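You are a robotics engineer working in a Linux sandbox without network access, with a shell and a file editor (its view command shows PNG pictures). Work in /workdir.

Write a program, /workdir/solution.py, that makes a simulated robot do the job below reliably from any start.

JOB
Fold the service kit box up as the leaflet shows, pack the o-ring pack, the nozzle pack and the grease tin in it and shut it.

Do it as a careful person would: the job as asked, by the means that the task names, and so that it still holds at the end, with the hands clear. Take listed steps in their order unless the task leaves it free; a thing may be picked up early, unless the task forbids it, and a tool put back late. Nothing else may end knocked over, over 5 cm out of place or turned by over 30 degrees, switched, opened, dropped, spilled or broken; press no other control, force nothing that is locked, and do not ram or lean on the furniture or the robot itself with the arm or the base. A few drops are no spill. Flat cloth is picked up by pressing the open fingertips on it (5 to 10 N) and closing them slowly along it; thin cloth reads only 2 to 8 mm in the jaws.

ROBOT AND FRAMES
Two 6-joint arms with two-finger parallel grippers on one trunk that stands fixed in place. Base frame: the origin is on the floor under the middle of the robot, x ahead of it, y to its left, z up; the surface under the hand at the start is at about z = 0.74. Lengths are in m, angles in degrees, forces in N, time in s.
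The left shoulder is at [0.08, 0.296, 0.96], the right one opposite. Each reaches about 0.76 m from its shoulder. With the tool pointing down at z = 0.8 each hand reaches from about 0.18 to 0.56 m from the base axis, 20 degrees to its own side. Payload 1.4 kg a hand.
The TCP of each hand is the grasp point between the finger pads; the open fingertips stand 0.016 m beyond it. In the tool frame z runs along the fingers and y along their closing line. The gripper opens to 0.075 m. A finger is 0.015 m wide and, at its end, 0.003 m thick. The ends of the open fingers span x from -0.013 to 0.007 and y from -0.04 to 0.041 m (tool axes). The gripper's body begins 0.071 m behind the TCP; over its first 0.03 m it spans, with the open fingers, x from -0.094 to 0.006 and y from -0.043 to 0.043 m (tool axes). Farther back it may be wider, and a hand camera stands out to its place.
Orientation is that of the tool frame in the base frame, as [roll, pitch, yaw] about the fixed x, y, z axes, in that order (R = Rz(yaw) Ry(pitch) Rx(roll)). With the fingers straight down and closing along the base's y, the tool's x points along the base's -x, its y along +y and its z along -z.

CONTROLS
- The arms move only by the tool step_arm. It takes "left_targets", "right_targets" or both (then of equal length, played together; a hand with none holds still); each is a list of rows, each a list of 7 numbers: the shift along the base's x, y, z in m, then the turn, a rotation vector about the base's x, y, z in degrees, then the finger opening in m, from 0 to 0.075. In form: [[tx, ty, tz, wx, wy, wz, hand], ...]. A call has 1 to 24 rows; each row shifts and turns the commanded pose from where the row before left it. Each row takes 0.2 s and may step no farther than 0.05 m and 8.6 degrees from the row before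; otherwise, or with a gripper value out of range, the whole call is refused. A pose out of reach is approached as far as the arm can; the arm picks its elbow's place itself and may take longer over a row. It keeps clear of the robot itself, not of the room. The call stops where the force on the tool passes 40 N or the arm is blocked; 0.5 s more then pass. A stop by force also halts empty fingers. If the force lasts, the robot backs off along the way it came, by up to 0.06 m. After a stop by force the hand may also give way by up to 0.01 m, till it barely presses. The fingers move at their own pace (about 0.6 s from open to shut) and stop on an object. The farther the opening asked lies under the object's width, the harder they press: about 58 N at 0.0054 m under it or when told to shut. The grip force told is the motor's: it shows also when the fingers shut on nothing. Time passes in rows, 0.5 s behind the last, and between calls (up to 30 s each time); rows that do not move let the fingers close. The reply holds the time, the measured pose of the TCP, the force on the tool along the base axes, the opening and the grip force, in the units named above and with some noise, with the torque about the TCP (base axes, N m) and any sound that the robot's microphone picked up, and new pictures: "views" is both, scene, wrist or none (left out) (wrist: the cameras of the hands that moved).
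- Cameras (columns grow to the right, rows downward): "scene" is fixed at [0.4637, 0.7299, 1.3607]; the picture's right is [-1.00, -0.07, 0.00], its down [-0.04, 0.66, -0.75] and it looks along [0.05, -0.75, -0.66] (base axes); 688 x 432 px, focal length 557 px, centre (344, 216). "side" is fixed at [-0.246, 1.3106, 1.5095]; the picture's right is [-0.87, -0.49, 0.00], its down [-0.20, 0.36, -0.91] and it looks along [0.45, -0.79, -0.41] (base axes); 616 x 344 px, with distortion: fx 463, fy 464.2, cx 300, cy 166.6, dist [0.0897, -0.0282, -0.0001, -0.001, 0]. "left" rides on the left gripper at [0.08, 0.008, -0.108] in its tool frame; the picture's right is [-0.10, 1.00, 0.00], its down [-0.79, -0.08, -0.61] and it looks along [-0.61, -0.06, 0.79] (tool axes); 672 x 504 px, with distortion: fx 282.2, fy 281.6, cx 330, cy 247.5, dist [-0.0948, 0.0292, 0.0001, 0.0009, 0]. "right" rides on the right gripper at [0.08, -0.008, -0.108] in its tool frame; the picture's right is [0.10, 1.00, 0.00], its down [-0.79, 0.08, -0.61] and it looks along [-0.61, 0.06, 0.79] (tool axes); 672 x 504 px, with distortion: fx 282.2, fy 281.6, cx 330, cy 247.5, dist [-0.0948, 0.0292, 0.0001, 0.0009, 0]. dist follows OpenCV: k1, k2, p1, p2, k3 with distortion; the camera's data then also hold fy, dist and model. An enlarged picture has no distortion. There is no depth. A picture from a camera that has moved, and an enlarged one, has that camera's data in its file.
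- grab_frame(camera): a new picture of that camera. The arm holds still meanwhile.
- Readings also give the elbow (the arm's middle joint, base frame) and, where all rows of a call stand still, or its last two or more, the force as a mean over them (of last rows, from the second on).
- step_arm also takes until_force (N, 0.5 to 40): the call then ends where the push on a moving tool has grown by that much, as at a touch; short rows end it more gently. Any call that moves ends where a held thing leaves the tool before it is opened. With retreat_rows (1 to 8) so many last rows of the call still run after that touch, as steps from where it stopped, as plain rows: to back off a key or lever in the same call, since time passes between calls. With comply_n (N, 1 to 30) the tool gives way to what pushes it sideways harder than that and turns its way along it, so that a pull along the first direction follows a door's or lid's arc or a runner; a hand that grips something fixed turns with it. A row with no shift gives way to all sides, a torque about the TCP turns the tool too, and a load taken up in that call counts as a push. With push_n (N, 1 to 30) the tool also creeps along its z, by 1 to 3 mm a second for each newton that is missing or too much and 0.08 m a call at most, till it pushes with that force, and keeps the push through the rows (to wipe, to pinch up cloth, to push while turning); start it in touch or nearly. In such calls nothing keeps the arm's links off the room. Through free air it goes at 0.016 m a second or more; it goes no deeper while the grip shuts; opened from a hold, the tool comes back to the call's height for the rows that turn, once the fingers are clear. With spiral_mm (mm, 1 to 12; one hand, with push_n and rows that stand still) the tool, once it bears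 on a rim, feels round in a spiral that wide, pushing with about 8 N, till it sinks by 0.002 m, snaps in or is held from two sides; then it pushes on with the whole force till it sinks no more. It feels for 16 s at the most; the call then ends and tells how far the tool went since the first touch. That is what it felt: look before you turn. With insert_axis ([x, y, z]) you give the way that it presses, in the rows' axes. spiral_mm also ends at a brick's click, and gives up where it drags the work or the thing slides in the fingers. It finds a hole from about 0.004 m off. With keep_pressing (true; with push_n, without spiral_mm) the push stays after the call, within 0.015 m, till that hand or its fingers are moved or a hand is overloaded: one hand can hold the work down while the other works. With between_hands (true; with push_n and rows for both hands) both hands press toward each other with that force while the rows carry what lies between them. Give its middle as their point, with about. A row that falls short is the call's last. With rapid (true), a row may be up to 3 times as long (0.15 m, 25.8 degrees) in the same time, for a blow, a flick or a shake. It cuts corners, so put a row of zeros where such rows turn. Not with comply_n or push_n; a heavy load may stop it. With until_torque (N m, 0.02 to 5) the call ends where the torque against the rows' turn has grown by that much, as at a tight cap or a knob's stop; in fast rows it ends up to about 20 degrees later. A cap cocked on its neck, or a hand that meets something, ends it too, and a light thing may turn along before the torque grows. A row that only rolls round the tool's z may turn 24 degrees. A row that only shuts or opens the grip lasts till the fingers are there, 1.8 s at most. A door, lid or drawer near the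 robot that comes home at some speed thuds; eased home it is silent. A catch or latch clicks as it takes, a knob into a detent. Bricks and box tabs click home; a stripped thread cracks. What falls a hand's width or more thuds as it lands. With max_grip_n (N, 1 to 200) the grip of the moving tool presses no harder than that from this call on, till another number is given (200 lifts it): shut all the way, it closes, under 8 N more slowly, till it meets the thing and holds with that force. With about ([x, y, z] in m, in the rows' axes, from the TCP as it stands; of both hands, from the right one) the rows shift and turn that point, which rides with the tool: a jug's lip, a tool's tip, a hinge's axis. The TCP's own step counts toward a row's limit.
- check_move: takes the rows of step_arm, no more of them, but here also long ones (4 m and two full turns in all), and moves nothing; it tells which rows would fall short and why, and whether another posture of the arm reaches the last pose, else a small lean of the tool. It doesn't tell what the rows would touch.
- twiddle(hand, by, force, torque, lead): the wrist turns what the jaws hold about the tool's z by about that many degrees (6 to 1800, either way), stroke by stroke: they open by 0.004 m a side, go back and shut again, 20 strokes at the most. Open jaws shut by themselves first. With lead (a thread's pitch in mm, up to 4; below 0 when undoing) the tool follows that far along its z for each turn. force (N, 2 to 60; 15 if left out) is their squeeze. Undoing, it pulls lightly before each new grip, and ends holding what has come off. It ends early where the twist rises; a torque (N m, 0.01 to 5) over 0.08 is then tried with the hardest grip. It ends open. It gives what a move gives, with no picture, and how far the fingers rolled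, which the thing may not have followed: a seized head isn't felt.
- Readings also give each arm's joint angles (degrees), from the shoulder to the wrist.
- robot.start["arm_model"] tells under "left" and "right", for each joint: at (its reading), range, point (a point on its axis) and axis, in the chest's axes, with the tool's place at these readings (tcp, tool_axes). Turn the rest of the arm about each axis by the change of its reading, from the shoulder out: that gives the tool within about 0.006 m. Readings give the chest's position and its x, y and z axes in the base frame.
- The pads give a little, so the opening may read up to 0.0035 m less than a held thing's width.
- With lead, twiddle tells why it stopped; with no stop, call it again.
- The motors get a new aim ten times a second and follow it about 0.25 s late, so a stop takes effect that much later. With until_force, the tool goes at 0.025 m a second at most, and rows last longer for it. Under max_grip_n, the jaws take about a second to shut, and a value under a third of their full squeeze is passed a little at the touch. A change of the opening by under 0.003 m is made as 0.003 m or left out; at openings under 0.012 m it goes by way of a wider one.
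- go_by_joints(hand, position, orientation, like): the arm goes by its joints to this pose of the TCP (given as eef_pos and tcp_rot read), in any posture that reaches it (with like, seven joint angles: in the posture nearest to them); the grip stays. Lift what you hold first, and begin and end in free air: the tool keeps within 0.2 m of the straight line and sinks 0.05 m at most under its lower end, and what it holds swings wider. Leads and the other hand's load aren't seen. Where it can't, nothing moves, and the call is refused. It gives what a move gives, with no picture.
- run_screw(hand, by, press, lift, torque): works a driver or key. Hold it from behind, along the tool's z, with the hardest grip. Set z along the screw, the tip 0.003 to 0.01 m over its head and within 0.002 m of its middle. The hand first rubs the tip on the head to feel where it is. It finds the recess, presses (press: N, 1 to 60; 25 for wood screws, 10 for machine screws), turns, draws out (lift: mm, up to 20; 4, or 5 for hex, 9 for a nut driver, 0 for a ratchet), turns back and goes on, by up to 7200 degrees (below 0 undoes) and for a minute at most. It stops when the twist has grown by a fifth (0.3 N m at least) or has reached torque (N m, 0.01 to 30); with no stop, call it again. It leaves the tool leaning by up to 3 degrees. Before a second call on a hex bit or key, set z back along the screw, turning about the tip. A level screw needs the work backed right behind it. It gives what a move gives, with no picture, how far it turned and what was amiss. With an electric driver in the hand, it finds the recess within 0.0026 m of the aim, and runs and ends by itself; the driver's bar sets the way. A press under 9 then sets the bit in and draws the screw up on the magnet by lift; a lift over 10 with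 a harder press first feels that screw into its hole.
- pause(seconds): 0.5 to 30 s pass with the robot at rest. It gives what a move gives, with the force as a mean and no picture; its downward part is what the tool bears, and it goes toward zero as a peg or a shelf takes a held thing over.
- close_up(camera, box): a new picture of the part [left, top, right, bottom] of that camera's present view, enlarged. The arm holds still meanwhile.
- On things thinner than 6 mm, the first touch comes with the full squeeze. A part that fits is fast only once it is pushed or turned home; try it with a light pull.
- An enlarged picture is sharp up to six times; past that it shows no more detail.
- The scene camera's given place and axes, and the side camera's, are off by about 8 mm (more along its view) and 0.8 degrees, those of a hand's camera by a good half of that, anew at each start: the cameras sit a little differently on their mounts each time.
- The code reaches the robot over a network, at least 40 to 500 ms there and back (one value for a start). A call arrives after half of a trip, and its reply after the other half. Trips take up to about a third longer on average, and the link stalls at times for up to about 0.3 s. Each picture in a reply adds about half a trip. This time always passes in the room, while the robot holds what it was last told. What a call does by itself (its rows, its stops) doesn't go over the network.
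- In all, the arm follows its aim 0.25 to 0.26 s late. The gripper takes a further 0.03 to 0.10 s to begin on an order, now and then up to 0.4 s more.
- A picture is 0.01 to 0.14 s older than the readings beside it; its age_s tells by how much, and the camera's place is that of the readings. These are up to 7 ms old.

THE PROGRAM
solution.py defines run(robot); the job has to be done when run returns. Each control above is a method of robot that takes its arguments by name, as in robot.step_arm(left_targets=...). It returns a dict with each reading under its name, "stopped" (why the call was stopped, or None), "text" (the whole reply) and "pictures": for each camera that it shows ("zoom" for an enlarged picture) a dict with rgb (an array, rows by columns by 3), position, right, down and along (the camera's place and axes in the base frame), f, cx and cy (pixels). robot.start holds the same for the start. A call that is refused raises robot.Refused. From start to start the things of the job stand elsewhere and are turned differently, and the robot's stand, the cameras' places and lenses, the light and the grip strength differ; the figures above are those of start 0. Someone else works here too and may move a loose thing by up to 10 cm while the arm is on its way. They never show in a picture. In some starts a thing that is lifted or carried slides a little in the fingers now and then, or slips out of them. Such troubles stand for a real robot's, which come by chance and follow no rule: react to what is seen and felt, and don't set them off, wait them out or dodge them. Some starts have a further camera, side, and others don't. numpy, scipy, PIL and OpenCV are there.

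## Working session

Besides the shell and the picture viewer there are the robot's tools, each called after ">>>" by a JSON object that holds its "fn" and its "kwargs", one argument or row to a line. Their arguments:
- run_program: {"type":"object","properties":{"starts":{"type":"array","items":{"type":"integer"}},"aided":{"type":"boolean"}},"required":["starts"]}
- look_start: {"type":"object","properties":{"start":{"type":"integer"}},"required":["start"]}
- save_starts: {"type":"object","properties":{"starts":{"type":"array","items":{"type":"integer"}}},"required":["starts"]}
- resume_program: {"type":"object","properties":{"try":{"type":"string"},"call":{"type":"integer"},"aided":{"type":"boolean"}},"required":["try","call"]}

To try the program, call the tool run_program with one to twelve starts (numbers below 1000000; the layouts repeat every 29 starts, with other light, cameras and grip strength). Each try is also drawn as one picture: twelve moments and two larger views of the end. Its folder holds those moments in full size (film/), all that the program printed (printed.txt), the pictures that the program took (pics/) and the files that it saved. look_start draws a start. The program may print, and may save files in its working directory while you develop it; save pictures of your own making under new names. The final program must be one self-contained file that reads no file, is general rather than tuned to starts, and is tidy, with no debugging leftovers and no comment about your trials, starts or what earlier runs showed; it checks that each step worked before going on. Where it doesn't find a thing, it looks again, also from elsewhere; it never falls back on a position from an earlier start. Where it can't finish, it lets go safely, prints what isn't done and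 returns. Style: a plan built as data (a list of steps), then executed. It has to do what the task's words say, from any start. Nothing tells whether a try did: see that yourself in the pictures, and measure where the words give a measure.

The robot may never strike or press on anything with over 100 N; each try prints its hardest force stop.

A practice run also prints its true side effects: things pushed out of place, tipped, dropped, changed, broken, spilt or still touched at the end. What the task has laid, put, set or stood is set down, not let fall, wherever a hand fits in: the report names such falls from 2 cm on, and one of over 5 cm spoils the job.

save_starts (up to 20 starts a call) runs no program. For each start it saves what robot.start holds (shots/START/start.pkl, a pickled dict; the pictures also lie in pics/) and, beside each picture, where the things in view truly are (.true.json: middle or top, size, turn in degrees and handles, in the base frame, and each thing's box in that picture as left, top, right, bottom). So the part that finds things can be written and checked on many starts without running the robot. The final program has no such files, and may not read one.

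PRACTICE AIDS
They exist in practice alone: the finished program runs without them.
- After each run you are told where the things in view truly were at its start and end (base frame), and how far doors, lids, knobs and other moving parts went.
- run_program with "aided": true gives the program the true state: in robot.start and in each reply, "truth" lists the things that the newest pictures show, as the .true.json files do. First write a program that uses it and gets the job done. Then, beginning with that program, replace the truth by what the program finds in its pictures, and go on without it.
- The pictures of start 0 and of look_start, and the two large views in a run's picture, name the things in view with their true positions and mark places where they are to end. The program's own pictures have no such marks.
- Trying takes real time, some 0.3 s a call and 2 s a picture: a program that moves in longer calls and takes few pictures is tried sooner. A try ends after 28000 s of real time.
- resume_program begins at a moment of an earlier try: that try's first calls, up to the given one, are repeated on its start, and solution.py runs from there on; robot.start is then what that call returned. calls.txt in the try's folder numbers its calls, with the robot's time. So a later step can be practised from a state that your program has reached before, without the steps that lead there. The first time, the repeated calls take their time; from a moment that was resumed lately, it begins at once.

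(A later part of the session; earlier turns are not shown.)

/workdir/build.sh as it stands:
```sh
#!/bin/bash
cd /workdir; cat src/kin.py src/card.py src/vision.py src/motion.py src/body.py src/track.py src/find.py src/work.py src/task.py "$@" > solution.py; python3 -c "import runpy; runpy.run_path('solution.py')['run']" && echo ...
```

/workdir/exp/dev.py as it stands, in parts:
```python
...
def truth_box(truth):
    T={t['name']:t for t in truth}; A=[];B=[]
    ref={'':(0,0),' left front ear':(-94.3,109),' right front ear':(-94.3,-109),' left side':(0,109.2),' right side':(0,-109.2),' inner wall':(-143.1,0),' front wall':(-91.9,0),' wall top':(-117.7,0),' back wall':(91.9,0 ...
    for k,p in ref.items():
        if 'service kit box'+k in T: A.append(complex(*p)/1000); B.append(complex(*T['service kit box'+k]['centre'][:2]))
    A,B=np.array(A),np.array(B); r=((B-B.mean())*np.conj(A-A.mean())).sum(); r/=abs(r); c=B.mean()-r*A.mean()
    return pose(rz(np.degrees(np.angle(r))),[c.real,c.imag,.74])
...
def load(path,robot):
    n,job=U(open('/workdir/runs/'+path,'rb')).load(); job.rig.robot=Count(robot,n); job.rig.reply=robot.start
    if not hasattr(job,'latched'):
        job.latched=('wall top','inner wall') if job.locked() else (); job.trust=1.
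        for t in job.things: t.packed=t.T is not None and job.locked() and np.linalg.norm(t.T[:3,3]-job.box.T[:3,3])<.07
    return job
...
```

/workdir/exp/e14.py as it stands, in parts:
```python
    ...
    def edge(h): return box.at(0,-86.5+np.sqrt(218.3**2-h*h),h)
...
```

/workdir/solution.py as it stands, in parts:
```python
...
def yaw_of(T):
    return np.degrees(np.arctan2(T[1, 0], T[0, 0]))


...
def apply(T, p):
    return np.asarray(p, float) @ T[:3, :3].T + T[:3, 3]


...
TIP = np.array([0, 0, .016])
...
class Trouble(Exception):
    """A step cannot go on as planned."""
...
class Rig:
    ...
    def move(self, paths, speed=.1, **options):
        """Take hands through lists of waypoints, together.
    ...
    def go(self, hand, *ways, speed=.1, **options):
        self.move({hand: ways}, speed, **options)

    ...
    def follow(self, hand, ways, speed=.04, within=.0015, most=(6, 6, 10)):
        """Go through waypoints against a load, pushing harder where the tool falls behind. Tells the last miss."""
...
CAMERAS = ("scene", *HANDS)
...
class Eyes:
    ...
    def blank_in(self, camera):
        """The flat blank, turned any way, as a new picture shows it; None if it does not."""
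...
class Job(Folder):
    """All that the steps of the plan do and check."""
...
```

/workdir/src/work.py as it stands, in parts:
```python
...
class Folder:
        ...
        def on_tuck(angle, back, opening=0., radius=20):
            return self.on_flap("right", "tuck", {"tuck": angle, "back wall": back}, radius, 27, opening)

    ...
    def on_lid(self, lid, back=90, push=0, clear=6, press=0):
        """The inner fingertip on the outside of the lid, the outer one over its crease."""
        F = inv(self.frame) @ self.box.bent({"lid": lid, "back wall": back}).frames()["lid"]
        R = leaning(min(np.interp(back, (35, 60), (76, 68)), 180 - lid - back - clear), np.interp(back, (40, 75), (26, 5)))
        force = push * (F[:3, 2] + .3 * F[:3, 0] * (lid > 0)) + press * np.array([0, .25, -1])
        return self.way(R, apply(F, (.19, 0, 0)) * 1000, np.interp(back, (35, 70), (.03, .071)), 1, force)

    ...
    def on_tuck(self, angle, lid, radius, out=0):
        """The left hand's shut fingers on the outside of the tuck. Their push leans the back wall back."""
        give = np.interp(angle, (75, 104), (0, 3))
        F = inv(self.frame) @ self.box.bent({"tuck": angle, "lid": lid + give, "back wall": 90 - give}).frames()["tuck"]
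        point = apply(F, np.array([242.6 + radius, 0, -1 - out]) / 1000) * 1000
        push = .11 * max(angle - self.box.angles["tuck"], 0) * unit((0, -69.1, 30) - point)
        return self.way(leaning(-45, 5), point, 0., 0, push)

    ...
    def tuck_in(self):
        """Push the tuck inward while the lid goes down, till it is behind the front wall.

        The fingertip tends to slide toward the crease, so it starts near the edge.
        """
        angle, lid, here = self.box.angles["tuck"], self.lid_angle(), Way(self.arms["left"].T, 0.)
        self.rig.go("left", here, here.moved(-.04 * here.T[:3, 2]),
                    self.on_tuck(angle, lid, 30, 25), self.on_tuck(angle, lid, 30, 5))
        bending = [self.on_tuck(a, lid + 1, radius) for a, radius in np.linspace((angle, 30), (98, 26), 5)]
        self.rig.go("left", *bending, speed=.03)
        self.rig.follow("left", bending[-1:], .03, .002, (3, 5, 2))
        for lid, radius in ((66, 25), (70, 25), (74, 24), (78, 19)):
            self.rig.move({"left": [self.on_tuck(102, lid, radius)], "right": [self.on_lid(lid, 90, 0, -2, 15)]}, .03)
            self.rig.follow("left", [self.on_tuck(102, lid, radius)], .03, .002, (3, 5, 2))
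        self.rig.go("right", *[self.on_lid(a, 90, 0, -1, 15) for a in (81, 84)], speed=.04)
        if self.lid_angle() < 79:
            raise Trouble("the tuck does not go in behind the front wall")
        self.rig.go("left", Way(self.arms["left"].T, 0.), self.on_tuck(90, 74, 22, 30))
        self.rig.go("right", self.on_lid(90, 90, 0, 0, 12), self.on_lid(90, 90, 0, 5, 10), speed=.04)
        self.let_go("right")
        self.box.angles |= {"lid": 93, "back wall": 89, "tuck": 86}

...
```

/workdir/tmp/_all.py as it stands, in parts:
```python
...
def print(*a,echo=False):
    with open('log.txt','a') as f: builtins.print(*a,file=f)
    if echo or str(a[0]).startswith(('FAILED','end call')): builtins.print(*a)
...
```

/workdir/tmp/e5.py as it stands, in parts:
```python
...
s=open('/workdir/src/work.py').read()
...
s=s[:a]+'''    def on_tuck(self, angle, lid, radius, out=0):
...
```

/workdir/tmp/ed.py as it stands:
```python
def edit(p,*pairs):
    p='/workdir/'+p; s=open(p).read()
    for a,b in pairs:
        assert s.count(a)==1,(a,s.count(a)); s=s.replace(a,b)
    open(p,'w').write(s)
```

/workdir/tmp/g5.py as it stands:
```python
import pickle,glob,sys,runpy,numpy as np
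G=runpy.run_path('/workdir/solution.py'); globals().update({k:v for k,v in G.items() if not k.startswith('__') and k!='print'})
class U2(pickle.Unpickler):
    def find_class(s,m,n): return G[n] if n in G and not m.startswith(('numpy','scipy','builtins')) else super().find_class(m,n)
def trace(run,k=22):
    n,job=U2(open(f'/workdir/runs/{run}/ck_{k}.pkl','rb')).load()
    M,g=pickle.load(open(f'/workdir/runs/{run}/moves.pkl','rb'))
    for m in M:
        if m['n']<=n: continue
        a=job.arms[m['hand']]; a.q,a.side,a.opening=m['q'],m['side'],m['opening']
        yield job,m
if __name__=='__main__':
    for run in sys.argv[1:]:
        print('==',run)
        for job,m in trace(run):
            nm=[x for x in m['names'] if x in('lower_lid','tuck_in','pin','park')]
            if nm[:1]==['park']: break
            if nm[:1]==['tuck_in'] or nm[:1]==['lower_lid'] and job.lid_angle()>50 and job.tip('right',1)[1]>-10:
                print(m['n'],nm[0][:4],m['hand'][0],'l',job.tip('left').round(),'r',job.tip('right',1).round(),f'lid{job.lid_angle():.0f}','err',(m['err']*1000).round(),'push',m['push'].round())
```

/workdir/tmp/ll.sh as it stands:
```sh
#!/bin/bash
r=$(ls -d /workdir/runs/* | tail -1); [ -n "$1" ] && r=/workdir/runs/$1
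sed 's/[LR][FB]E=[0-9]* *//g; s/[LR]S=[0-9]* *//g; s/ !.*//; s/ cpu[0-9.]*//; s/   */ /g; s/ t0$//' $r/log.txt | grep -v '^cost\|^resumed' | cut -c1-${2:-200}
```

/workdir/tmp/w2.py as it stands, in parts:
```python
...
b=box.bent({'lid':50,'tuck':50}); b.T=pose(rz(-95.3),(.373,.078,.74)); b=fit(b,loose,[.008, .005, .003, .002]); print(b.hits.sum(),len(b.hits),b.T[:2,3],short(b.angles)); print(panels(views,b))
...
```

```bash
cd /workdir; awk '/def lower_lid/,/def shut/' runs/095_start39/solution.py; cd tmp; ls ../runs | grep -E "^(094|095|108)" | tr '\n' ' '; python3 g5.py 095_start39 | head -50
```

```text
    def lower_lid(self):
        """Push the back wall upright and the lid down till its wings are in, and hold it there."""
        lid, back = self.box.angles["lid"], self.box.angles["back wall"]
        start = self.on_lid(lid, back - 5)
        behind = tool_at(rx(-35) @ start.T[:3, :3], apply(start.T, TIP) - .055 * start.T[:3, 2] - (0, .022, 0))
        self.approach("right", Way(behind, start.opening), .12, .004)
        self.rig.go("right", start, self.on_lid(lid, back))
        self.rig.go("right", *[self.on_lid(lid, b, 1.7) for b in np.linspace(back, 90, 8)[1:]], speed=.08)
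        for a in [a for a in (20, 38, 48) if a > lid] + [58]:
            self.rig.follow("right", [self.on_lid(a, 90, 2.8)], .05, .003, (3, 3, 3))
        self.box.angles |= {"lid": 60, "back wall": 90}
        if np.abs(self.tip("left") - (0, 62, 46)).max() > 9:
            raise Trouble("the tray has slipped from under the left hand")
        self.rig.go("right", self.on_lid(60, 90, 2, 0), self.on_lid(60, 90, 0, -2, 15), speed=.03)
        if self.lid_angle() > 72:
            raise Trouble("the lid has gone down ahead of the tuck")

    def on_tuck(self, angle, lid, radius, out=0):
        """The left hand's shut fingers on the outside of the tuck. Their push leans the back wall back."""
        give = np.interp(angle, (75, 104), (0, 3))
        F = inv(self.frame) @ self.box.bent({"tuck": angle, "lid": lid + give, "back wall": 90 - give}).frames()["tuck"]
        point = apply(F, np.array([242.6 + radius, 0, -1 - out]) / 1000) * 1000
        push = .11 * max(angle - self.box.angles["tuck"], 0) * unit((0, -69.1, 30) - point)
        return self.way(leaning(-45, 5), point, 0., 0, push)

    def lid_angle(self):
        """How far the lid is down from upright, by the right hand's inner finger on it."""
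        _, y, z = self.tip("right", 1)
        return np.degrees(np.arctan2(y + 69.1, z - 46.4)) + 1.5

    def tuck_in(self):
        """Push the tuck inward while the lid goes down, till it is behind the front wall."""
        angle, lid, here = self.box.angles["tuck"], self.lid_angle(), Way(self.arms["left"].T, 0.)
        self.rig.go("left", here, here.moved(-.04 * here.T[:3, 2]), self.on_tuck(angle, lid, 22, 25), self.on_tuck(angle, lid, 22, 5))
        self.rig.follow("left", [self.on_tuck(a, lid + 1, 22) for a in np.linspace(angle, 98, 4)[1:]], .03, .002, (3, 5, 2))
        for lid, radius in ((66, 23), (70, 24), (74, 24), (78, 19)):
            self.rig.move({"left": [self.on_tuck(102, lid, radius)], "right": [self.on_lid(lid, 90, 0, -2, 15)]}, .03)
            self.rig.follow("left", [self.on_tuck(102, lid, radius)], .03, .002, (3, 5, 2))
        self.rig.go("right", *[self.on_lid(a, 90, 0, -1, 15) for a in (81, 84)], speed=.04)
        if self.lid_angle() < 79:
            raise Trouble("the tuck does not go in behind the front wall")
        self.rig.go("left", Way(self.arms["left"].T, 0.), self.on_tuck(90, 74, 22, 30))
        self.rig.go("right", self.on_lid(90, 90, 0, 0, 12), self.on_lid(90, 90, 0, 5, 10), speed=.04)
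        self.let_go("right")
        self.box.angles |= {"lid": 93, "back wall": 89, "tuck": 86}

    def shut(self):
094_start0 094_start11 094_start12 094_start19 094_start2 094_start33 094_start42 094_start45 094_start46 094_start5 094_start7 094_start8 095_start30 095_start32 095_start34 095_start35 095_start37 095_start38 095_start39 095_start40 095_start43 095_start44 095_start47 095_start71 108_start118 108_start20 108_start21 108_start210 108_start22 108_start23 108_start24 108_start25 108_start26 108_start27 108_start28 108_start306 == 095_start39
795 lowe r l [-1. 60. 46.] r [ 0.  2. 90.] lid60 err [1. 8. 1.] push [-0.  2. -2.]
796 lowe r l [-1. 60. 46.] r [ 1. -2. 91.] lid58 err [1. 4. 3.] push [-0.  1. -1.]
797 lowe r l [-1. 60. 46.] r [ 1. -5. 92.] lid56 err [1. 1. 4.] push [-0.  0. -1.]
798 lowe r l [-1. 60. 46.] r [-1. -5. 89.] lid58 err [-1. -1.  3.] push [ -0.   4. -15.]
799 tuck l l [ -3.  63. 112.] r [-1. -5. 89.] lid58 err [-3. -0. -1.] push [0. 0. 0.]
800 tuck l l [ -4.  60. 101.] r [-1. -5. 89.] lid58 err [-4.  0.  0.] push [ 0. -1. -1.]
801 tuck l l [-3. 60. 99.] r [-1. -5. 89.] lid58 err [-3.  1. -2.] push [ 1. -2. -1.]
802 tuck l l [ -1.  59. 100.] r [-1. -5. 89.] lid58 err [-1. -0. -0.] push [ 1. -2. -1.]
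803 tuck l l [-0. 56. 99.] r [-1. -5. 89.] lid58 err [-0.  0.  2.] push [ 1. -3. -2.]
804 tuck l l [-0. 56. 96.] r [-1. -5. 89.] lid58 err [-0.  1. -1.] push [ 1. -4. -2.]
805 tuck l l [ 3. 54. 91.] r [-1. -5. 89.] lid58 err [ 3.  4. -3.] push [ 1. -5. -3.]
806 tuck l l [ 5. 54. 91.] r [-1. -5. 89.] lid58 err [ 5.  4. -2.] push [ 1. -6. -2.]
807 tuck l l [ 5. 53. 92.] r [-1. -5. 89.] lid58 err [ 5.  3. -2.] push [ 0. -7. -2.]
808 tuck l l [ 4. 58. 74.] r [-1. -5. 89.] lid58 err [ 4.  5. -3.] push [ 0. -5. -2.]
808 tuck r l [ 4. 58. 74.] r [ 1.  0. 80.] lid66 err [1. 1. 2.] push [ -0.   4. -15.]
809 tuck l l [ 5. 59. 73.] r [ 1.  0. 80.] lid66 err [ 5.  6. -4.] push [ 0. -5. -2.]
810 tuck l l [ 4. 57. 76.] r [ 1.  0. 80.] lid66 err [ 4.  3. -1.] push [-1. -6. -1.]
811 tuck l l [-11.  39.  82.] r [ 1.  0. 80.] lid66 err [-11. -15.   5.] push [-1. -7. -1.]
812 tuck l l [-4. 47. 70.] r [ 1.  0. 80.] lid66 err [-4. -9.  3.] push [ 0. -5. -1.]
812 tuck r l [-4. 47. 70.] r [ 1.  4. 76.] lid69 err [0. 2. 2.] push [ -0.   4. -15.]
813 tuck l l [-4. 47. 71.] r [ 1.  4. 76.] lid69 err [-4. -8.  4.] push [ 0. -5. -1.]
814 tuck l l [ 2. 52. 69.] r [ 1.  4. 76.] lid69 err [ 2. -4.  2.] push [ 0. -2. -1.]
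815 tuck l l [ 0. 54. 67.] r [ 1.  4. 76.] lid69 err [ 0. -2.  1.] push [ 0. -1. -1.]
816 tuck l l [-2. 50. 63.] r [ 1.  4. 76.] lid69 err [-2. -7.  5.] push [ 0. -5. -1.]
816 tuck r l [-2. 50. 63.] r [ 1.  7. 71.] lid73 err [1. 4. 2.] push [ -0.   4. -15.]
817 tuck l l [-1. 50. 63.] r [ 1.  7. 71.] lid73 err [-1. -7.  5.] push [ 0. -5. -1.]
818 tuck l l [-0. 50. 63.] r [ 1.  7. 71.] lid73 err [-0. -6.  5.] push [ 0. -3. -1.]
819 tuck l l [-0. 52. 61.] r [ 1.  7. 71.] lid73 err [-0. -5.  3.] push [ 0. -1. -1.]
820 tuck l l [-1. 51. 61.] r [ 1.  7. 71.] lid73 err [-1. -7.  7.] push [ 0. -5. -1.]
820 tuck r l [-1. 51. 61.] r [ 1.  9. 66.] lid77 err [1. 5. 3.] push [ -0.   4. -15.]
821 tuck l l [-0. 51. 60.] r [ 1.  9. 66.] lid77 err [-0. -6.  6.] push [ 0. -5. -1.]
822 tuck l l [-0. 51. 59.] r [ 1.  9. 66.] lid77 err [-0. -6.  5.] push [ 0. -4. -2.]
823 tuck l l [-0. 52. 59.] r [ 1.  9. 66.] lid77 err [-0. -5.  5.] push [ 0. -2. -2.]
824 tuck r l [-0. 52. 59.] r [ 1. 12. 58.] lid83 err [1. 6. 2.] push [ -0.   4. -15.]
825 tuck l l [-1. 84. 74.] r [ 1. 12. 58.] lid83 err [-1. -6.  4.] push [ 0. -3. -1.]
826 tuck r l [-1. 84. 74.] r [ 1. 14. 50.] lid89 err [1. 7. 1.] push [ -0.   2. -10.]
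827 tuck r l [-1. 84. 74.] r [ 0. 15. 70.] lid76 err [-1.  1.  1.] push [0. 0. 0.]
```

```bash
cd /workdir/tmp; cat g6.py; ls ../runs/108_start23; tail -5 ../runs/108_start23/calls.txt; for r in 094_start0 094_start11 095_start40; do python3 g5.py $r | grep tuck | head -24; done
```

```text
from g5 import *
import glob
for d in sorted(glob.glob('/workdir/runs/09[45]_start*')):
    run=d.split('/')[-1]; out=[]; seen=0
    for job,m in trace(run):
        nm=[x for x in m['names'] if x in('lower_lid','tuck_in','pin','park')]
        if nm[:1]==['park']: break
        if nm[:1]==['tuck_in']:
            if not seen: out.append(f"r{job.tip('right',1)[1]:.0f},{job.tip('right',1)[2]:.0f} T{job.box.angles['tuck']:.0f}")
            seen=1
            if m['hand']=='right': break
            out.append(f"{job.tip('left')[1]:.0f},{job.tip('left')[2]:.0f}/{-m['push'][1]:.0f}")
    print(run[2:3],run[9:].ljust(2),' '.join(out))
calls.txt
film
film.png
pics
printed.txt
solution.py
902 1891.8 s step_arm
903 1892.0 s close_up
904 1892.5 s close_up
905 1892.9 s close_up
906 1895.2 s step_arm
822 tuck l l [ -1.  66. 110.] r [ 0. -5. 87.] lid59 err [-1.  2.  0.] push [0. 0. 0.]
823 tuck l l [-1. 62. 98.] r [ 0. -5. 87.] lid59 err [-1.  2. -0.] push [ 0. -1. -1.]
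824 tuck l l [-1. 62. 96.] r [ 0. -5. 87.] lid59 err [-1.  1. -2.] push [ 0. -2. -1.]
825 tuck l l [-0. 60. 99.] r [ 0. -5. 87.] lid59 err [-0. -1.  1.] push [ 0. -2. -1.]
826 tuck l l [-0. 57. 95.] r [ 0. -5. 87.] lid59 err [-0.  1.  1.] push [ 0. -4. -2.]
827 tuck l l [ 1. 54. 89.] r [ 0. -5. 87.] lid59 err [ 0.  3. -2.] push [ 1. -5. -3.]
828 tuck l l [-1. 50. 89.] r [ 0. -5. 87.] lid59 err [-1. -1. -2.] push [ 1. -6. -3.]
829 tuck l l [-1. 47. 92.] r [ 0. -5. 87.] lid59 err [-1. -4.  1.] push [ 1. -5. -2.]
830 tuck l l [-5. 52. 74.] r [ 0. -5. 87.] lid59 err [-5. -2. -3.] push [ 0. -5. -2.]
830 tuck r l [-5. 52. 74.] r [ 1.  0. 81.] lid65 err [1. 1. 2.] push [ -0.   4. -15.]
831 tuck l l [-4. 52. 74.] r [ 1.  0. 81.] lid65 err [-4. -2. -2.] push [ 0. -5. -2.]
832 tuck l l [-3. 52. 75.] r [ 1.  0. 81.] lid65 err [-3. -1. -1.] push [ 0. -3. -1.]
833 tuck l l [-1. 53. 76.] r [ 1.  0. 81.] lid65 err [-1. -0. -0.] push [ 1. -2.  0.]
834 tuck l l [-2. 54. 65.] r [ 1.  0. 81.] lid65 err [-2. -2. -2.] push [ 0. -5. -1.]
834 tuck r l [-2. 54. 65.] r [ 2.  3. 76.] lid69 err [2. 1. 2.] push [ -0.   4. -15.]
835 tuck l l [-2. 53. 66.] r [ 2.  3. 76.] lid69 err [-2. -2. -1.] push [ 0. -5. -1.]
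836 tuck l l [-1. 54. 66.] r [ 2.  3. 76.] lid69 err [-1. -2. -1.] push [ 0. -3. -0.]
837 tuck l l [-1. 54. 67.] r [ 2.  3. 76.] lid69 err [-1. -2.  0.] push [ 0. -2.  0.]
838 tuck l l [-1. 55. 56.] r [ 2.  3. 76.] lid69 err [-1. -1. -2.] push [ 0. -5. -1.]
838 tuck r l [-1. 55. 56.] r [ 2.  5. 70.] lid74 err [1. 2. 2.] push [ -0.   4. -15.]
839 tuck l l [-1. 54. 57.] r [ 2.  5. 70.] lid74 err [-1. -3. -1.] push [ 0. -5. -1.]
840 tuck l l [-1. 54. 58.] r [ 2.  5. 70.] lid74 err [-1. -2.  0.] push [ 0. -3.  0.]
841 tuck l l [-1. 55. 58.] r [ 2.  5. 70.] lid74 err [-1. -2.  0.] push [ 0. -2.  0.]
842 tuck l l [-1. 55. 54.] r [ 2.  5. 70.] lid74 err [-1. -2. -0.] push [ 0. -5. -1.]
835 tuck l l [ -1.  65. 109.] r [-3. -6. 85.] lid60 err [-1. -0.  2.] push [0. 0. 0.]
836 tuck l l [-2. 61. 97.] r [-3. -6. 85.] lid60 err [-2. -0.  1.] push [ 0. -1. -1.]
837 tuck l l [-2. 61. 96.] r [-3. -6. 85.] lid60 err [-2. -1.  0.] push [ 0. -2. -1.]
838 tuck l l [ 1. 61. 96.] r [-3. -6. 85.] lid60 err [ 1. -1.  0.] push [ 1. -2. -1.]
839 tuck l l [ 1. 57. 93.] r [-3. -6. 85.] lid60 err [1. 0. 1.] push [ 1. -3. -2.]
840 tuck l l [ 0. 52. 86.] r [-3. -6. 85.] lid60 err [ 0. -0. -3.] push [ 1. -4. -3.]
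841 tuck l l [-1. 52. 88.] r [-3. -6. 85.] lid60 err [-1. -0. -1.] push [ 0. -3. -2.]
842 tuck l l [-1. 54. 75.] r [-3. -6. 85.] lid60 err [-1.  0. -2.] push [ 0. -4. -2.]
842 tuck r l [-1. 54. 75.] r [-2. -1. 78.] lid67 err [-2. -1. -0.] push [ -0.   4. -15.]
843 tuck l l [-0. 54. 75.] r [-2. -1. 78.] lid67 err [-0.  0. -1.] push [ 0. -4. -2.]
844 tuck l l [-1. 55. 66.] r [-2. -1. 78.] lid67 err [-1. -0. -1.] push [ 0. -5. -1.]
844 tuck r l [-1. 55. 66.] r [-2.  1. 73.] lid71 err [-2. -1. -0.] push [ -0.   4. -15.]
845 tuck l l [-1. 55. 66.] r [-2.  1. 73.] lid71 err [-1. -1. -1.] push [ 0. -5. -1.]
846 tuck l l [-3. 55. 58.] r [-2.  1. 73.] lid71 err [-3. -1. -0.] push [ 0. -5. -1.]
846 tuck r l [-3. 55. 58.] r [-2.  3. 69.] lid74 err [-2. -0.  0.] push [ -0.   4. -15.]
847 tuck l l [-2. 56. 57.] r [-2.  3. 69.] lid74 err [-2. -1. -1.] push [ 0. -5. -1.]
848 tuck l l [-1. 56. 58.] r [-2.  3. 69.] lid74 err [-1. -1. -0.] push [ 0. -4. -1.]
849 tuck l l [ 1. 57. 55.] r [-2.  3. 69.] lid74 err [1. 0. 0.] push [ 0. -5. -1.]
849 tuck r l [ 1. 57. 55.] r [-2.  4. 63.] lid79 err [-2. -1. -0.] push [ -0.   4. -15.]
850 tuck l l [-1. 55. 54.] r [-2.  4. 63.] lid79 err [-1. -2.  0.] push [ 0. -5. -1.]
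851 tuck r l [-1. 55. 54.] r [-2.  4. 54.] lid85 err [-2. -3. -1.] push [ -0.   4. -15.]
852 tuck l l [ 1. 85. 76.] r [-2.  4. 54.] lid85 err [ 1. -5.  6.] push [ 0. -3. -1.]
853 tuck r l [ 1. 85. 76.] r [-1.  8. 43.] lid94 err [-1.  1. -5.] push [ -0.   2. -10.]
854 tuck r l [ 1. 85. 76.] r [-1. 10. 61.] lid81 err [-0.  2.  0.] push [0. 0. 0.]
816 tuck l l [ -3.  66. 107.] r [-1. -4. 86.] lid60 err [-3.  1.  1.] push [0. 0. 0.]
817 tuck l l [-3. 62. 97.] r [-1. -4. 86.] lid60 err [-3.  1.  1.] push [ 0. -1. -1.]
818 tuck l l [-3. 62. 96.] r [-1. -4. 86.] lid60 err [-3.  1.  1.] push [ 1. -2. -2.]
819 tuck l l [-2. 61. 95.] r [-1. -4. 86.] lid60 err [-2.  0. -1.] push [ 1. -3. -2.]
820 tuck l l [-2. 57. 91.] r [-1. -4. 86.] lid60 err [-2.  0. -2.] push [ 2. -4. -3.]
821 tuck l l [-1. 57. 91.] r [-1. -4. 86.] lid60 err [-1.  1. -2.] push [ 2. -4. -3.]
822 tuck l l [-1. 57. 92.] r [-1. -4. 86.] lid60 err [-1.  0. -0.] push [ 2. -4. -2.]
823 tuck l l [ 6. 51. 90.] r [-1. -4. 86.] lid60 err [ 6. -0.  1.] push [ 2. -6. -3.]
824 tuck l l [ 5. 51. 90.] r [-1. -4. 86.] lid60 err [ 5. -1.  1.] push [ 1. -5. -3.]
825 tuck l l [ 3. 50. 90.] r [-1. -4. 86.] lid60 err [ 3. -1.  1.] push [ 0. -5. -2.]
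826 tuck l l [-3. 54. 76.] r [-1. -4. 86.] lid60 err [-3.  1. -1.] push [ 0. -4. -2.]
826 tuck r l [-3. 54. 76.] r [ 1.  1. 80.] lid66 err [0. 1. 1.] push [ -0.   4. -15.]
827 tuck l l [-3. 54. 75.] r [ 1.  1. 80.] lid66 err [-3.  1. -1.] push [ 0. -4. -2.]
828 tuck l l [-2. 54. 76.] r [ 1.  1. 80.] lid66 err [-2.  1. -1.] push [ 0. -5. -2.]
829 tuck l l [ 0. 54. 76.] r [ 1.  1. 80.] lid66 err [ 0.  1. -0.] push [ 1. -5. -2.]
830 tuck l l [-1. 56. 68.] r [ 1.  1. 80.] lid66 err [-1.  0.  1.] push [ 0. -4. -1.]
830 tuck r l [-1. 56. 68.] r [ 1.  3. 75.] lid70 err [0. 2. 1.] push [ -0.   4. -15.]
831 tuck l l [-1. 56. 68.] r [ 1.  3. 75.] lid70 err [-1.  1.  1.] push [ 0. -4. -1.]
832 tuck l l [-1. 57. 59.] r [ 1.  3. 75.] lid70 err [-1.  0.  0.] push [ 0. -4. -1.]
832 tuck r l [-1. 57. 59.] r [ 1.  5. 69.] lid74 err [1. 2. 1.] push [ -0.   4. -15.]
833 tuck l l [-0. 56. 59.] r [ 1.  5. 69.] lid74 err [-0. -0.  1.] push [ 0. -4. -1.]
834 tuck l l [-2. 58. 53.] r [ 1.  5. 69.] lid74 err [-2.  1. -1.] push [ 0. -4. -1.]
834 tuck r l [-2. 58. 53.] r [ 1.  7. 65.] lid78 err [1. 2. 1.] push [ -0.   4. -15.]
835 tuck l l [-1. 59. 53.] r [ 1.  7. 65.] lid78 err [-1.  2. -1.] push [ 0. -4. -1.]
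```

```bash
cd /workdir/tmp; cat > g7.py <<'E'
from g5 import *
import glob
for d in sorted(glob.glob('/workdir/runs/09[45]_start*')):
    run=d.split('/')[-1]; out=[]; prev=None
    for job,m in trace(run):
        nm=[x for x in m['names'] if x in('lower_lid','tuck_in','pin','park')]
        if nm[:1]==['park']: break
        if nm[:1]==['tuck_in'] and m['hand']=='left' and m['names'][0]=='tuck_in':
            out.append(f"{m['err'][1]*1000:.0f},{m['err'][2]*1000:.0f}")
    print(run[2:3],run[9:].ljust(2),' '.join(out))
E
python3 g7.py; cat dry2.py | head -60; cat ex.sh lc.sh
```

```text
4 0  -2,-3 -2,-2 -1,-2 -2,-0
4 11 0,-2 -0,-1 -1,-0 0,0
4 12 1,-2 0,-3 -1,-1 0,-1
4 19 1,-2 -1,-1 0,-4 -0,-2
4 2  1,-3 -0,-1 -1,1 -1,-0
4 33 -1,-2 -2,-2 -1,-0 -0,-0
4 42 -1,-4 -2,-2 -2,0 -1,-0
4 45 -0,-2 -1,-3 -3,-1 -2,-2
4 46 0,-5 -2,-3 -2,-3 -2,-1
4 5  -0,-1 -1,-0 -1,-1 -2,-0
4 7  0,-2 -1,-3 -3,-1 -1,-1
4 8  0,-2 -0,-3 -1,-1 0,-1
5 30 0,-3 -1,-2 -2,-0 0,-3
5 32 1,-1 -0,-0 -0,-0 0,0
5 34 -1,-3 -3,-0 -2,-2 -2,-4
5 35 -1,-1 -1,-2 -3,-1 -1,-1
5 37 -0,-1 -0,0 -1,1 -1,-1
5 38 -0,-3 -1,-2 -2,-0 -1,1
5 39 5,-3 -9,3 -7,5 -7,7
5 40 1,-1 0,1 0,0 1,-1
5 43 -0,-1 -0,-1 -1,0 -0,-1
5 44 -0,-2 -1,-0 -1,-1 -1,-1
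5 47 -1,-3 -1,-2 -3,-1 -1,0
5 71 0,-4 -2,-2 -1,-1 -1,1
"""Dry run of the folding steps: python dry2.py homex [dx dy dyaw]"""
import dry
from dry import *
SWEEP=[]; STAND=[]
_check=dry.check
def check2(rig):
    _check(rig)
    for a in rig.arms.values():
        parts=arm_parts(a)
        for p in parts[:14]:
            s=hull(p)[1]; SWEEP.append(s[s[:,2]<TABLE+.024])
        s=np.vstack([hull(p)[1] for p in parts]); s=s[(s[:,2]<.875)&(s[:,0]>.33)]
        if len(s): note('stand',s[:,1].min()+.415,a.hand)
        s=np.vstack([hull(p)[1] for p in parts]); s=s[(s[:,2]<.772)]
        if len(s): note('shirt',.32-s[:,1].max(),a.hand)
        s=np.vstack([hull(p)[1] for p in parts]); note('leaf',(.643+(s[:,2]-.74)*.3-s[:,0]).min(),a.hand)
dry.check=check2
def main(hx,dx=0,dy=0,dyaw=0,quiet=False):
    n,job=U(open('/workdir/runs/054_start12/ck_5.pkl','rb')).load(); job.rig.robot=Robot()
    job.seen=dict.fromkeys(HINGES,0.); job.latched=(); [setattr(t,"packed",False) for t in job.things]; job.home=pose(None,(0,0,TABLE)); job.box=Box(pose(rz(dyaw),(hx+dx,dy,TABLE)))
    for a in job.arms.values(): a.aim_known=True
    def carry(self,hand,target,lift=.006):
        b0=self.box.T; _carry(self,hand,pose(target[:3,:3]@rz(dyaw),target[:3,3]+[dx,dy,0]),lift); m=pose(None,(.058,0,0)); d=difference(b0@m,self.box.T@m)
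        for t in np.linspace(0,1,12): SWEEP.append(outline_points(Box(shifted(b0@m,d*t)@inv(m),self.box.angles)))
    A.Folder.carry=carry
    for k,step in enumerate(plan(job)):
        if k<4 or step.done(): continue
        for need in step.needs:
            if need.name.startswith('bring') and not job.lies_at(need.act.args[0],.001) and not job.box.angles['lid']>50: need.act(); job.park(*HANDS)
        if step.name.startswith('pack'): continue
        t=getattr(A,'CLOCK',0); A.STEP=k
        if os.environ.get('ONLY') and str(k) not in os.environ['ONLY'].split(','): dry.check=lambda r:None; dry.SKIP=True
        else: dry.check=check2; dry.SKIP=False
        try: step.act(); job.park(*HANDS)
        except Trouble as e: print('TROUBLE',step.name,e,traceback.format_exc().split('\n')[3:7:2]); job.park(*HANDS)
        SWEEP.append(outline_points(job.box))
        if quiet:
            for key in [key for key,(v,w) in LOG.items() if v>(.004 if key[0]=='j' else .004) or key=='table']: del LOG[key]
        if LOG or not quiet: dry.rep(None,None,f'{k} {step.name} {A.CLOCK-t:.0f}s')
    return job
_carry=A.Folder.carry
if __name__=='__main__':
    job=main(*map(float,sys.argv[1:])); print('time',A.CLOCK); pickle.dump(dry.PAIRS,open('/workdir/tmp/pairs.pkl','wb'))
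    P=np.vstack(SWEEP); P=P[P[:,2]<TABLE+.024]; h=cv2.convexHull(np.float32(P[:,:2]-job.home[:2,3])*1000)
    print(cv2.approxPolyDP(h,4,True)[:,0].round().tolist())
#!/bin/bash
# unusual events of runs: ex.sh 068
for d in /workdir/runs/$1_start*; do echo "== ${d##*/}"; python3 - $d <<'PY'
import sys,re
step=None;n=0;out=[]
def flush():
    if out or n>1+need and not step.startswith('[2]'): print(' ',step[:34],f'x{n}',' | '.join(out)[:int(400)])
need=0
for l in open(sys.argv[1]+'/log.txt'):
    if l.startswith('['):
        if step: flush()
        step=l.split(' call')[0];n=0;out=[];need=0
    elif l.startswith('  look'):
        n+=1
        if re.match(r'  look\d+x',l): out.append(l.split()[0]+' '+l.split()[3])
    elif l.startswith('  >'):
        need+=1
        if not l.startswith(('  > bring','  > make','  > clear')): out.append(l.strip()[:22])
    elif l.startswith('  call'):
        if 'click' in l and len(l)<50: continue
        out.append(re.sub(r"out of reach, approached as far as the arm can: row \d+|the commanded pose is now.*|\(1 is at the shoulder\)|['\[\]]|stopped in ",'',l.strip())[:105])
    elif l.startswith(('Trouble','FAILED')): out.append('T:'+l.strip().split(': ')[-1][:40])
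flush()
PY
done
#!/bin/bash
/workdir/tmp/ll.sh "$1" "${2:-200}" | sed 's/\. / /g; s/\.\]/]/g; s/\[ /[/g; s/-0\([] ]\)/0\1/g'
```

```bash
cd /workdir/tmp; python3 - <<'E'
from ed import edit
edit('src/work.py',
('''        The fingertip tends to slide toward the crease, so it starts near the edge.
''','''        The fingertip creeps toward the crease while it dwells, so the tuck is bent in one move.
'''),
('''                    self.on_tuck(angle, lid, 30, 25), self.on_tuck(angle, lid, 30, 5))
        bending = [self.on_tuck(a, lid + 1, radius) for a, radius in np.linspace((angle, 30), (98, 26), 5)]
        self.rig.go("left", *bending, speed=.03)
        self.rig.follow("left", bending[-1:], .03, .002, (3, 5, 2))
        for lid, radius in ((66, 25), (70, 25), (74, 24), (78, 19)):
            self.rig.move({"left": [self.on_tuck(102, lid, radius)], "right": [self.on_lid(lid, 90, 0, -2, 15)]}, .03)
            self.rig.follow("left", [self.on_tuck(102, lid, radius)], .03, .002, (3, 5, 2))
''','''                    self.on_tuck(angle, lid, 23, 25), self.on_tuck(angle, lid, 23, 5))
        bending = [self.on_tuck(a, lid + 1, 23) for a in np.linspace(angle, 98, 5)]
        self.rig.go("left", *bending, speed=.03)
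        self.rig.follow("left", bending[-1:], .03, .002, (3, 5, 2))
        for lid, radius in ((66, 23), (70, 24), (74, 24), (78, 19)):
            way = self.on_tuck(102, lid, radius)
            self.rig.move({"left": [way], "right": [self.on_lid(lid, 90, 0, -2, 15)]}, .03)
            if apply(self.arms["left"].T, TIP)[1] < apply(way.T, TIP)[1] - .006:
                raise Trouble("the fingertip has slipped off the tuck")
            self.rig.follow("left", [way], .03, .002, (3, 5, 2))
'''))
E
cd ..; ./build.sh exp/dev.py; cd tmp; cat > b1.py <<'E'
import pickle,glob,sys,runpy,numpy as np,time,json
G=runpy.run_path('/workdir/solution.py'); globals().update({k:v for k,v in G.items() if not k.startswith('__') and k!='print'})
class R:
    Refused=RuntimeError
    def __init__(s,start): s.start=start
    def grab_frame(s,camera): return {'pictures':{camera:s.start['pictures'][camera]}}
for n in sys.argv[1:]:
    st=pickle.load(open(f'/workdir/shots/{n}/start.pkl','rb')); job=Job(R(st))
    tr=json.load(open(glob.glob(f'/workdir/shots/{n}/**/*scene*.true.json',recursive=True)[0]))
    tr=tr['things'] if isinstance(tr,dict) and 'things' in tr else tr
    T=truth_box(tr); out=f'{n} true {T[:2,3]*1000} {yaw_of(T):.0f}'
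    for cam in CAMERAS:
        t=time.time(); b=job.eyes.blank_in(cam)
        out+=f' | {cam} '+(f'{(b.T-T)[:2,3]*1000} {(yaw_of(b.T)-yaw_of(T)+180)%360-180:.0f}' if b else 'None')+f' {time.time()-t:.0f}s'
        if b: break
    print(out,flush=True)
E
ls ../shots; nproc; (python3 b1.py 22 27 51 56 23 26 28 0 1 2 3 4 & python3 b1.py 5 6 7 8 9 10 11 12 13 14 15 16 17 18 19; wait)
```

```text
built
0
1
10
11
12
13
14
15
16
17
18
19
2
22
23
26
27
28
3
4
5
51
56
6
7
8
9
2
5 true [376.1  37.1] 4 | scene [-2.1 -9.1] 0 0s
22 true [ 417.6 -102.6] 145 | scene [ 8.4 -5.4] 1 1s
6 true [465.5 -55.9] 13 | scene [-3.5  3.9] -1 0s
7 true [386.5  94.9] 16 | scene [ 7.5 -2.9] 0 0s
27 true [492.2 -16.2] -173 | scene [ 21.8 -11.8] -1 1s
8 true [419.6 -95. ] -17 | scene [  2.4 -25. ] -1 0s
9 true [454.   73.9] 29 | scene [-8.   2.1] 1 0s
51 true [ 417.5 -102.6] 145 | scene [-7.5  2.6] 1 1s
10 true [311.3  45.9] 5 | scene [ 2.7 -9.9] -1 0s
56 true [492.3 -16.1] -173 | scene [-6.3 -3.9] -1 1s
11 true [384.1  15.1] 12 | scene [-6.1 16.9] 0 0s
23 true [ 409. -129.] 16 | scene [17. -3.] -0 0s
12 true [ 438.5 -152. ] -15 | scene [-0.5 -4. ] 1 0s
26 true [ 421.9 -134.1] 24 | scene [-7.9  2.1] 0 0s
13 true [377.7 -94.5] 23 | scene [-3.7 10.5] 1 0s
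28 true [472.1  46.5] -14 | scene [-10.1  13.5] -0 0s
14 true [442.7 -69.1] -18 | scene [ 15.3 -26.9] -2 0s
0 true [447.5 113.1] 4 | scene [10.5  2.9] -0 0s
15 true [449.6 -92. ] -18 | scene [ 4.4 20. ] 0 0s
1 true [411.  -67.3] 7 | scene [ 7.  15.3] 1 0s
16 true [455.9 -35.4] 24 | scene [-17.9   3.4] -2 0s
2 true [372.2  -0.9] -4 | scene [-14.2   0.9] -2 0s
17 true [288.6   3.8] 14 | scene [-10.6   8.2] 0 0s
3 true [327.4 -46.1] -19 | scene [-1.4 10.1] 1 0s
18 true [360.8  69.7] 13 | scene [ -2.8 -17.7] -1 0s
4 true [285.5 -25.2] 11 | scene [-7.5  1.2] 1 0s
19 true [372.6  97.4] 22 | scene [ 1.4 -9.4] 0 0s
```

```bash
cd /workdir; echo "UNTIL=4" > exp/u4.py; ./build.sh exp/dev.py exp/u4.py
```

```text
built
```

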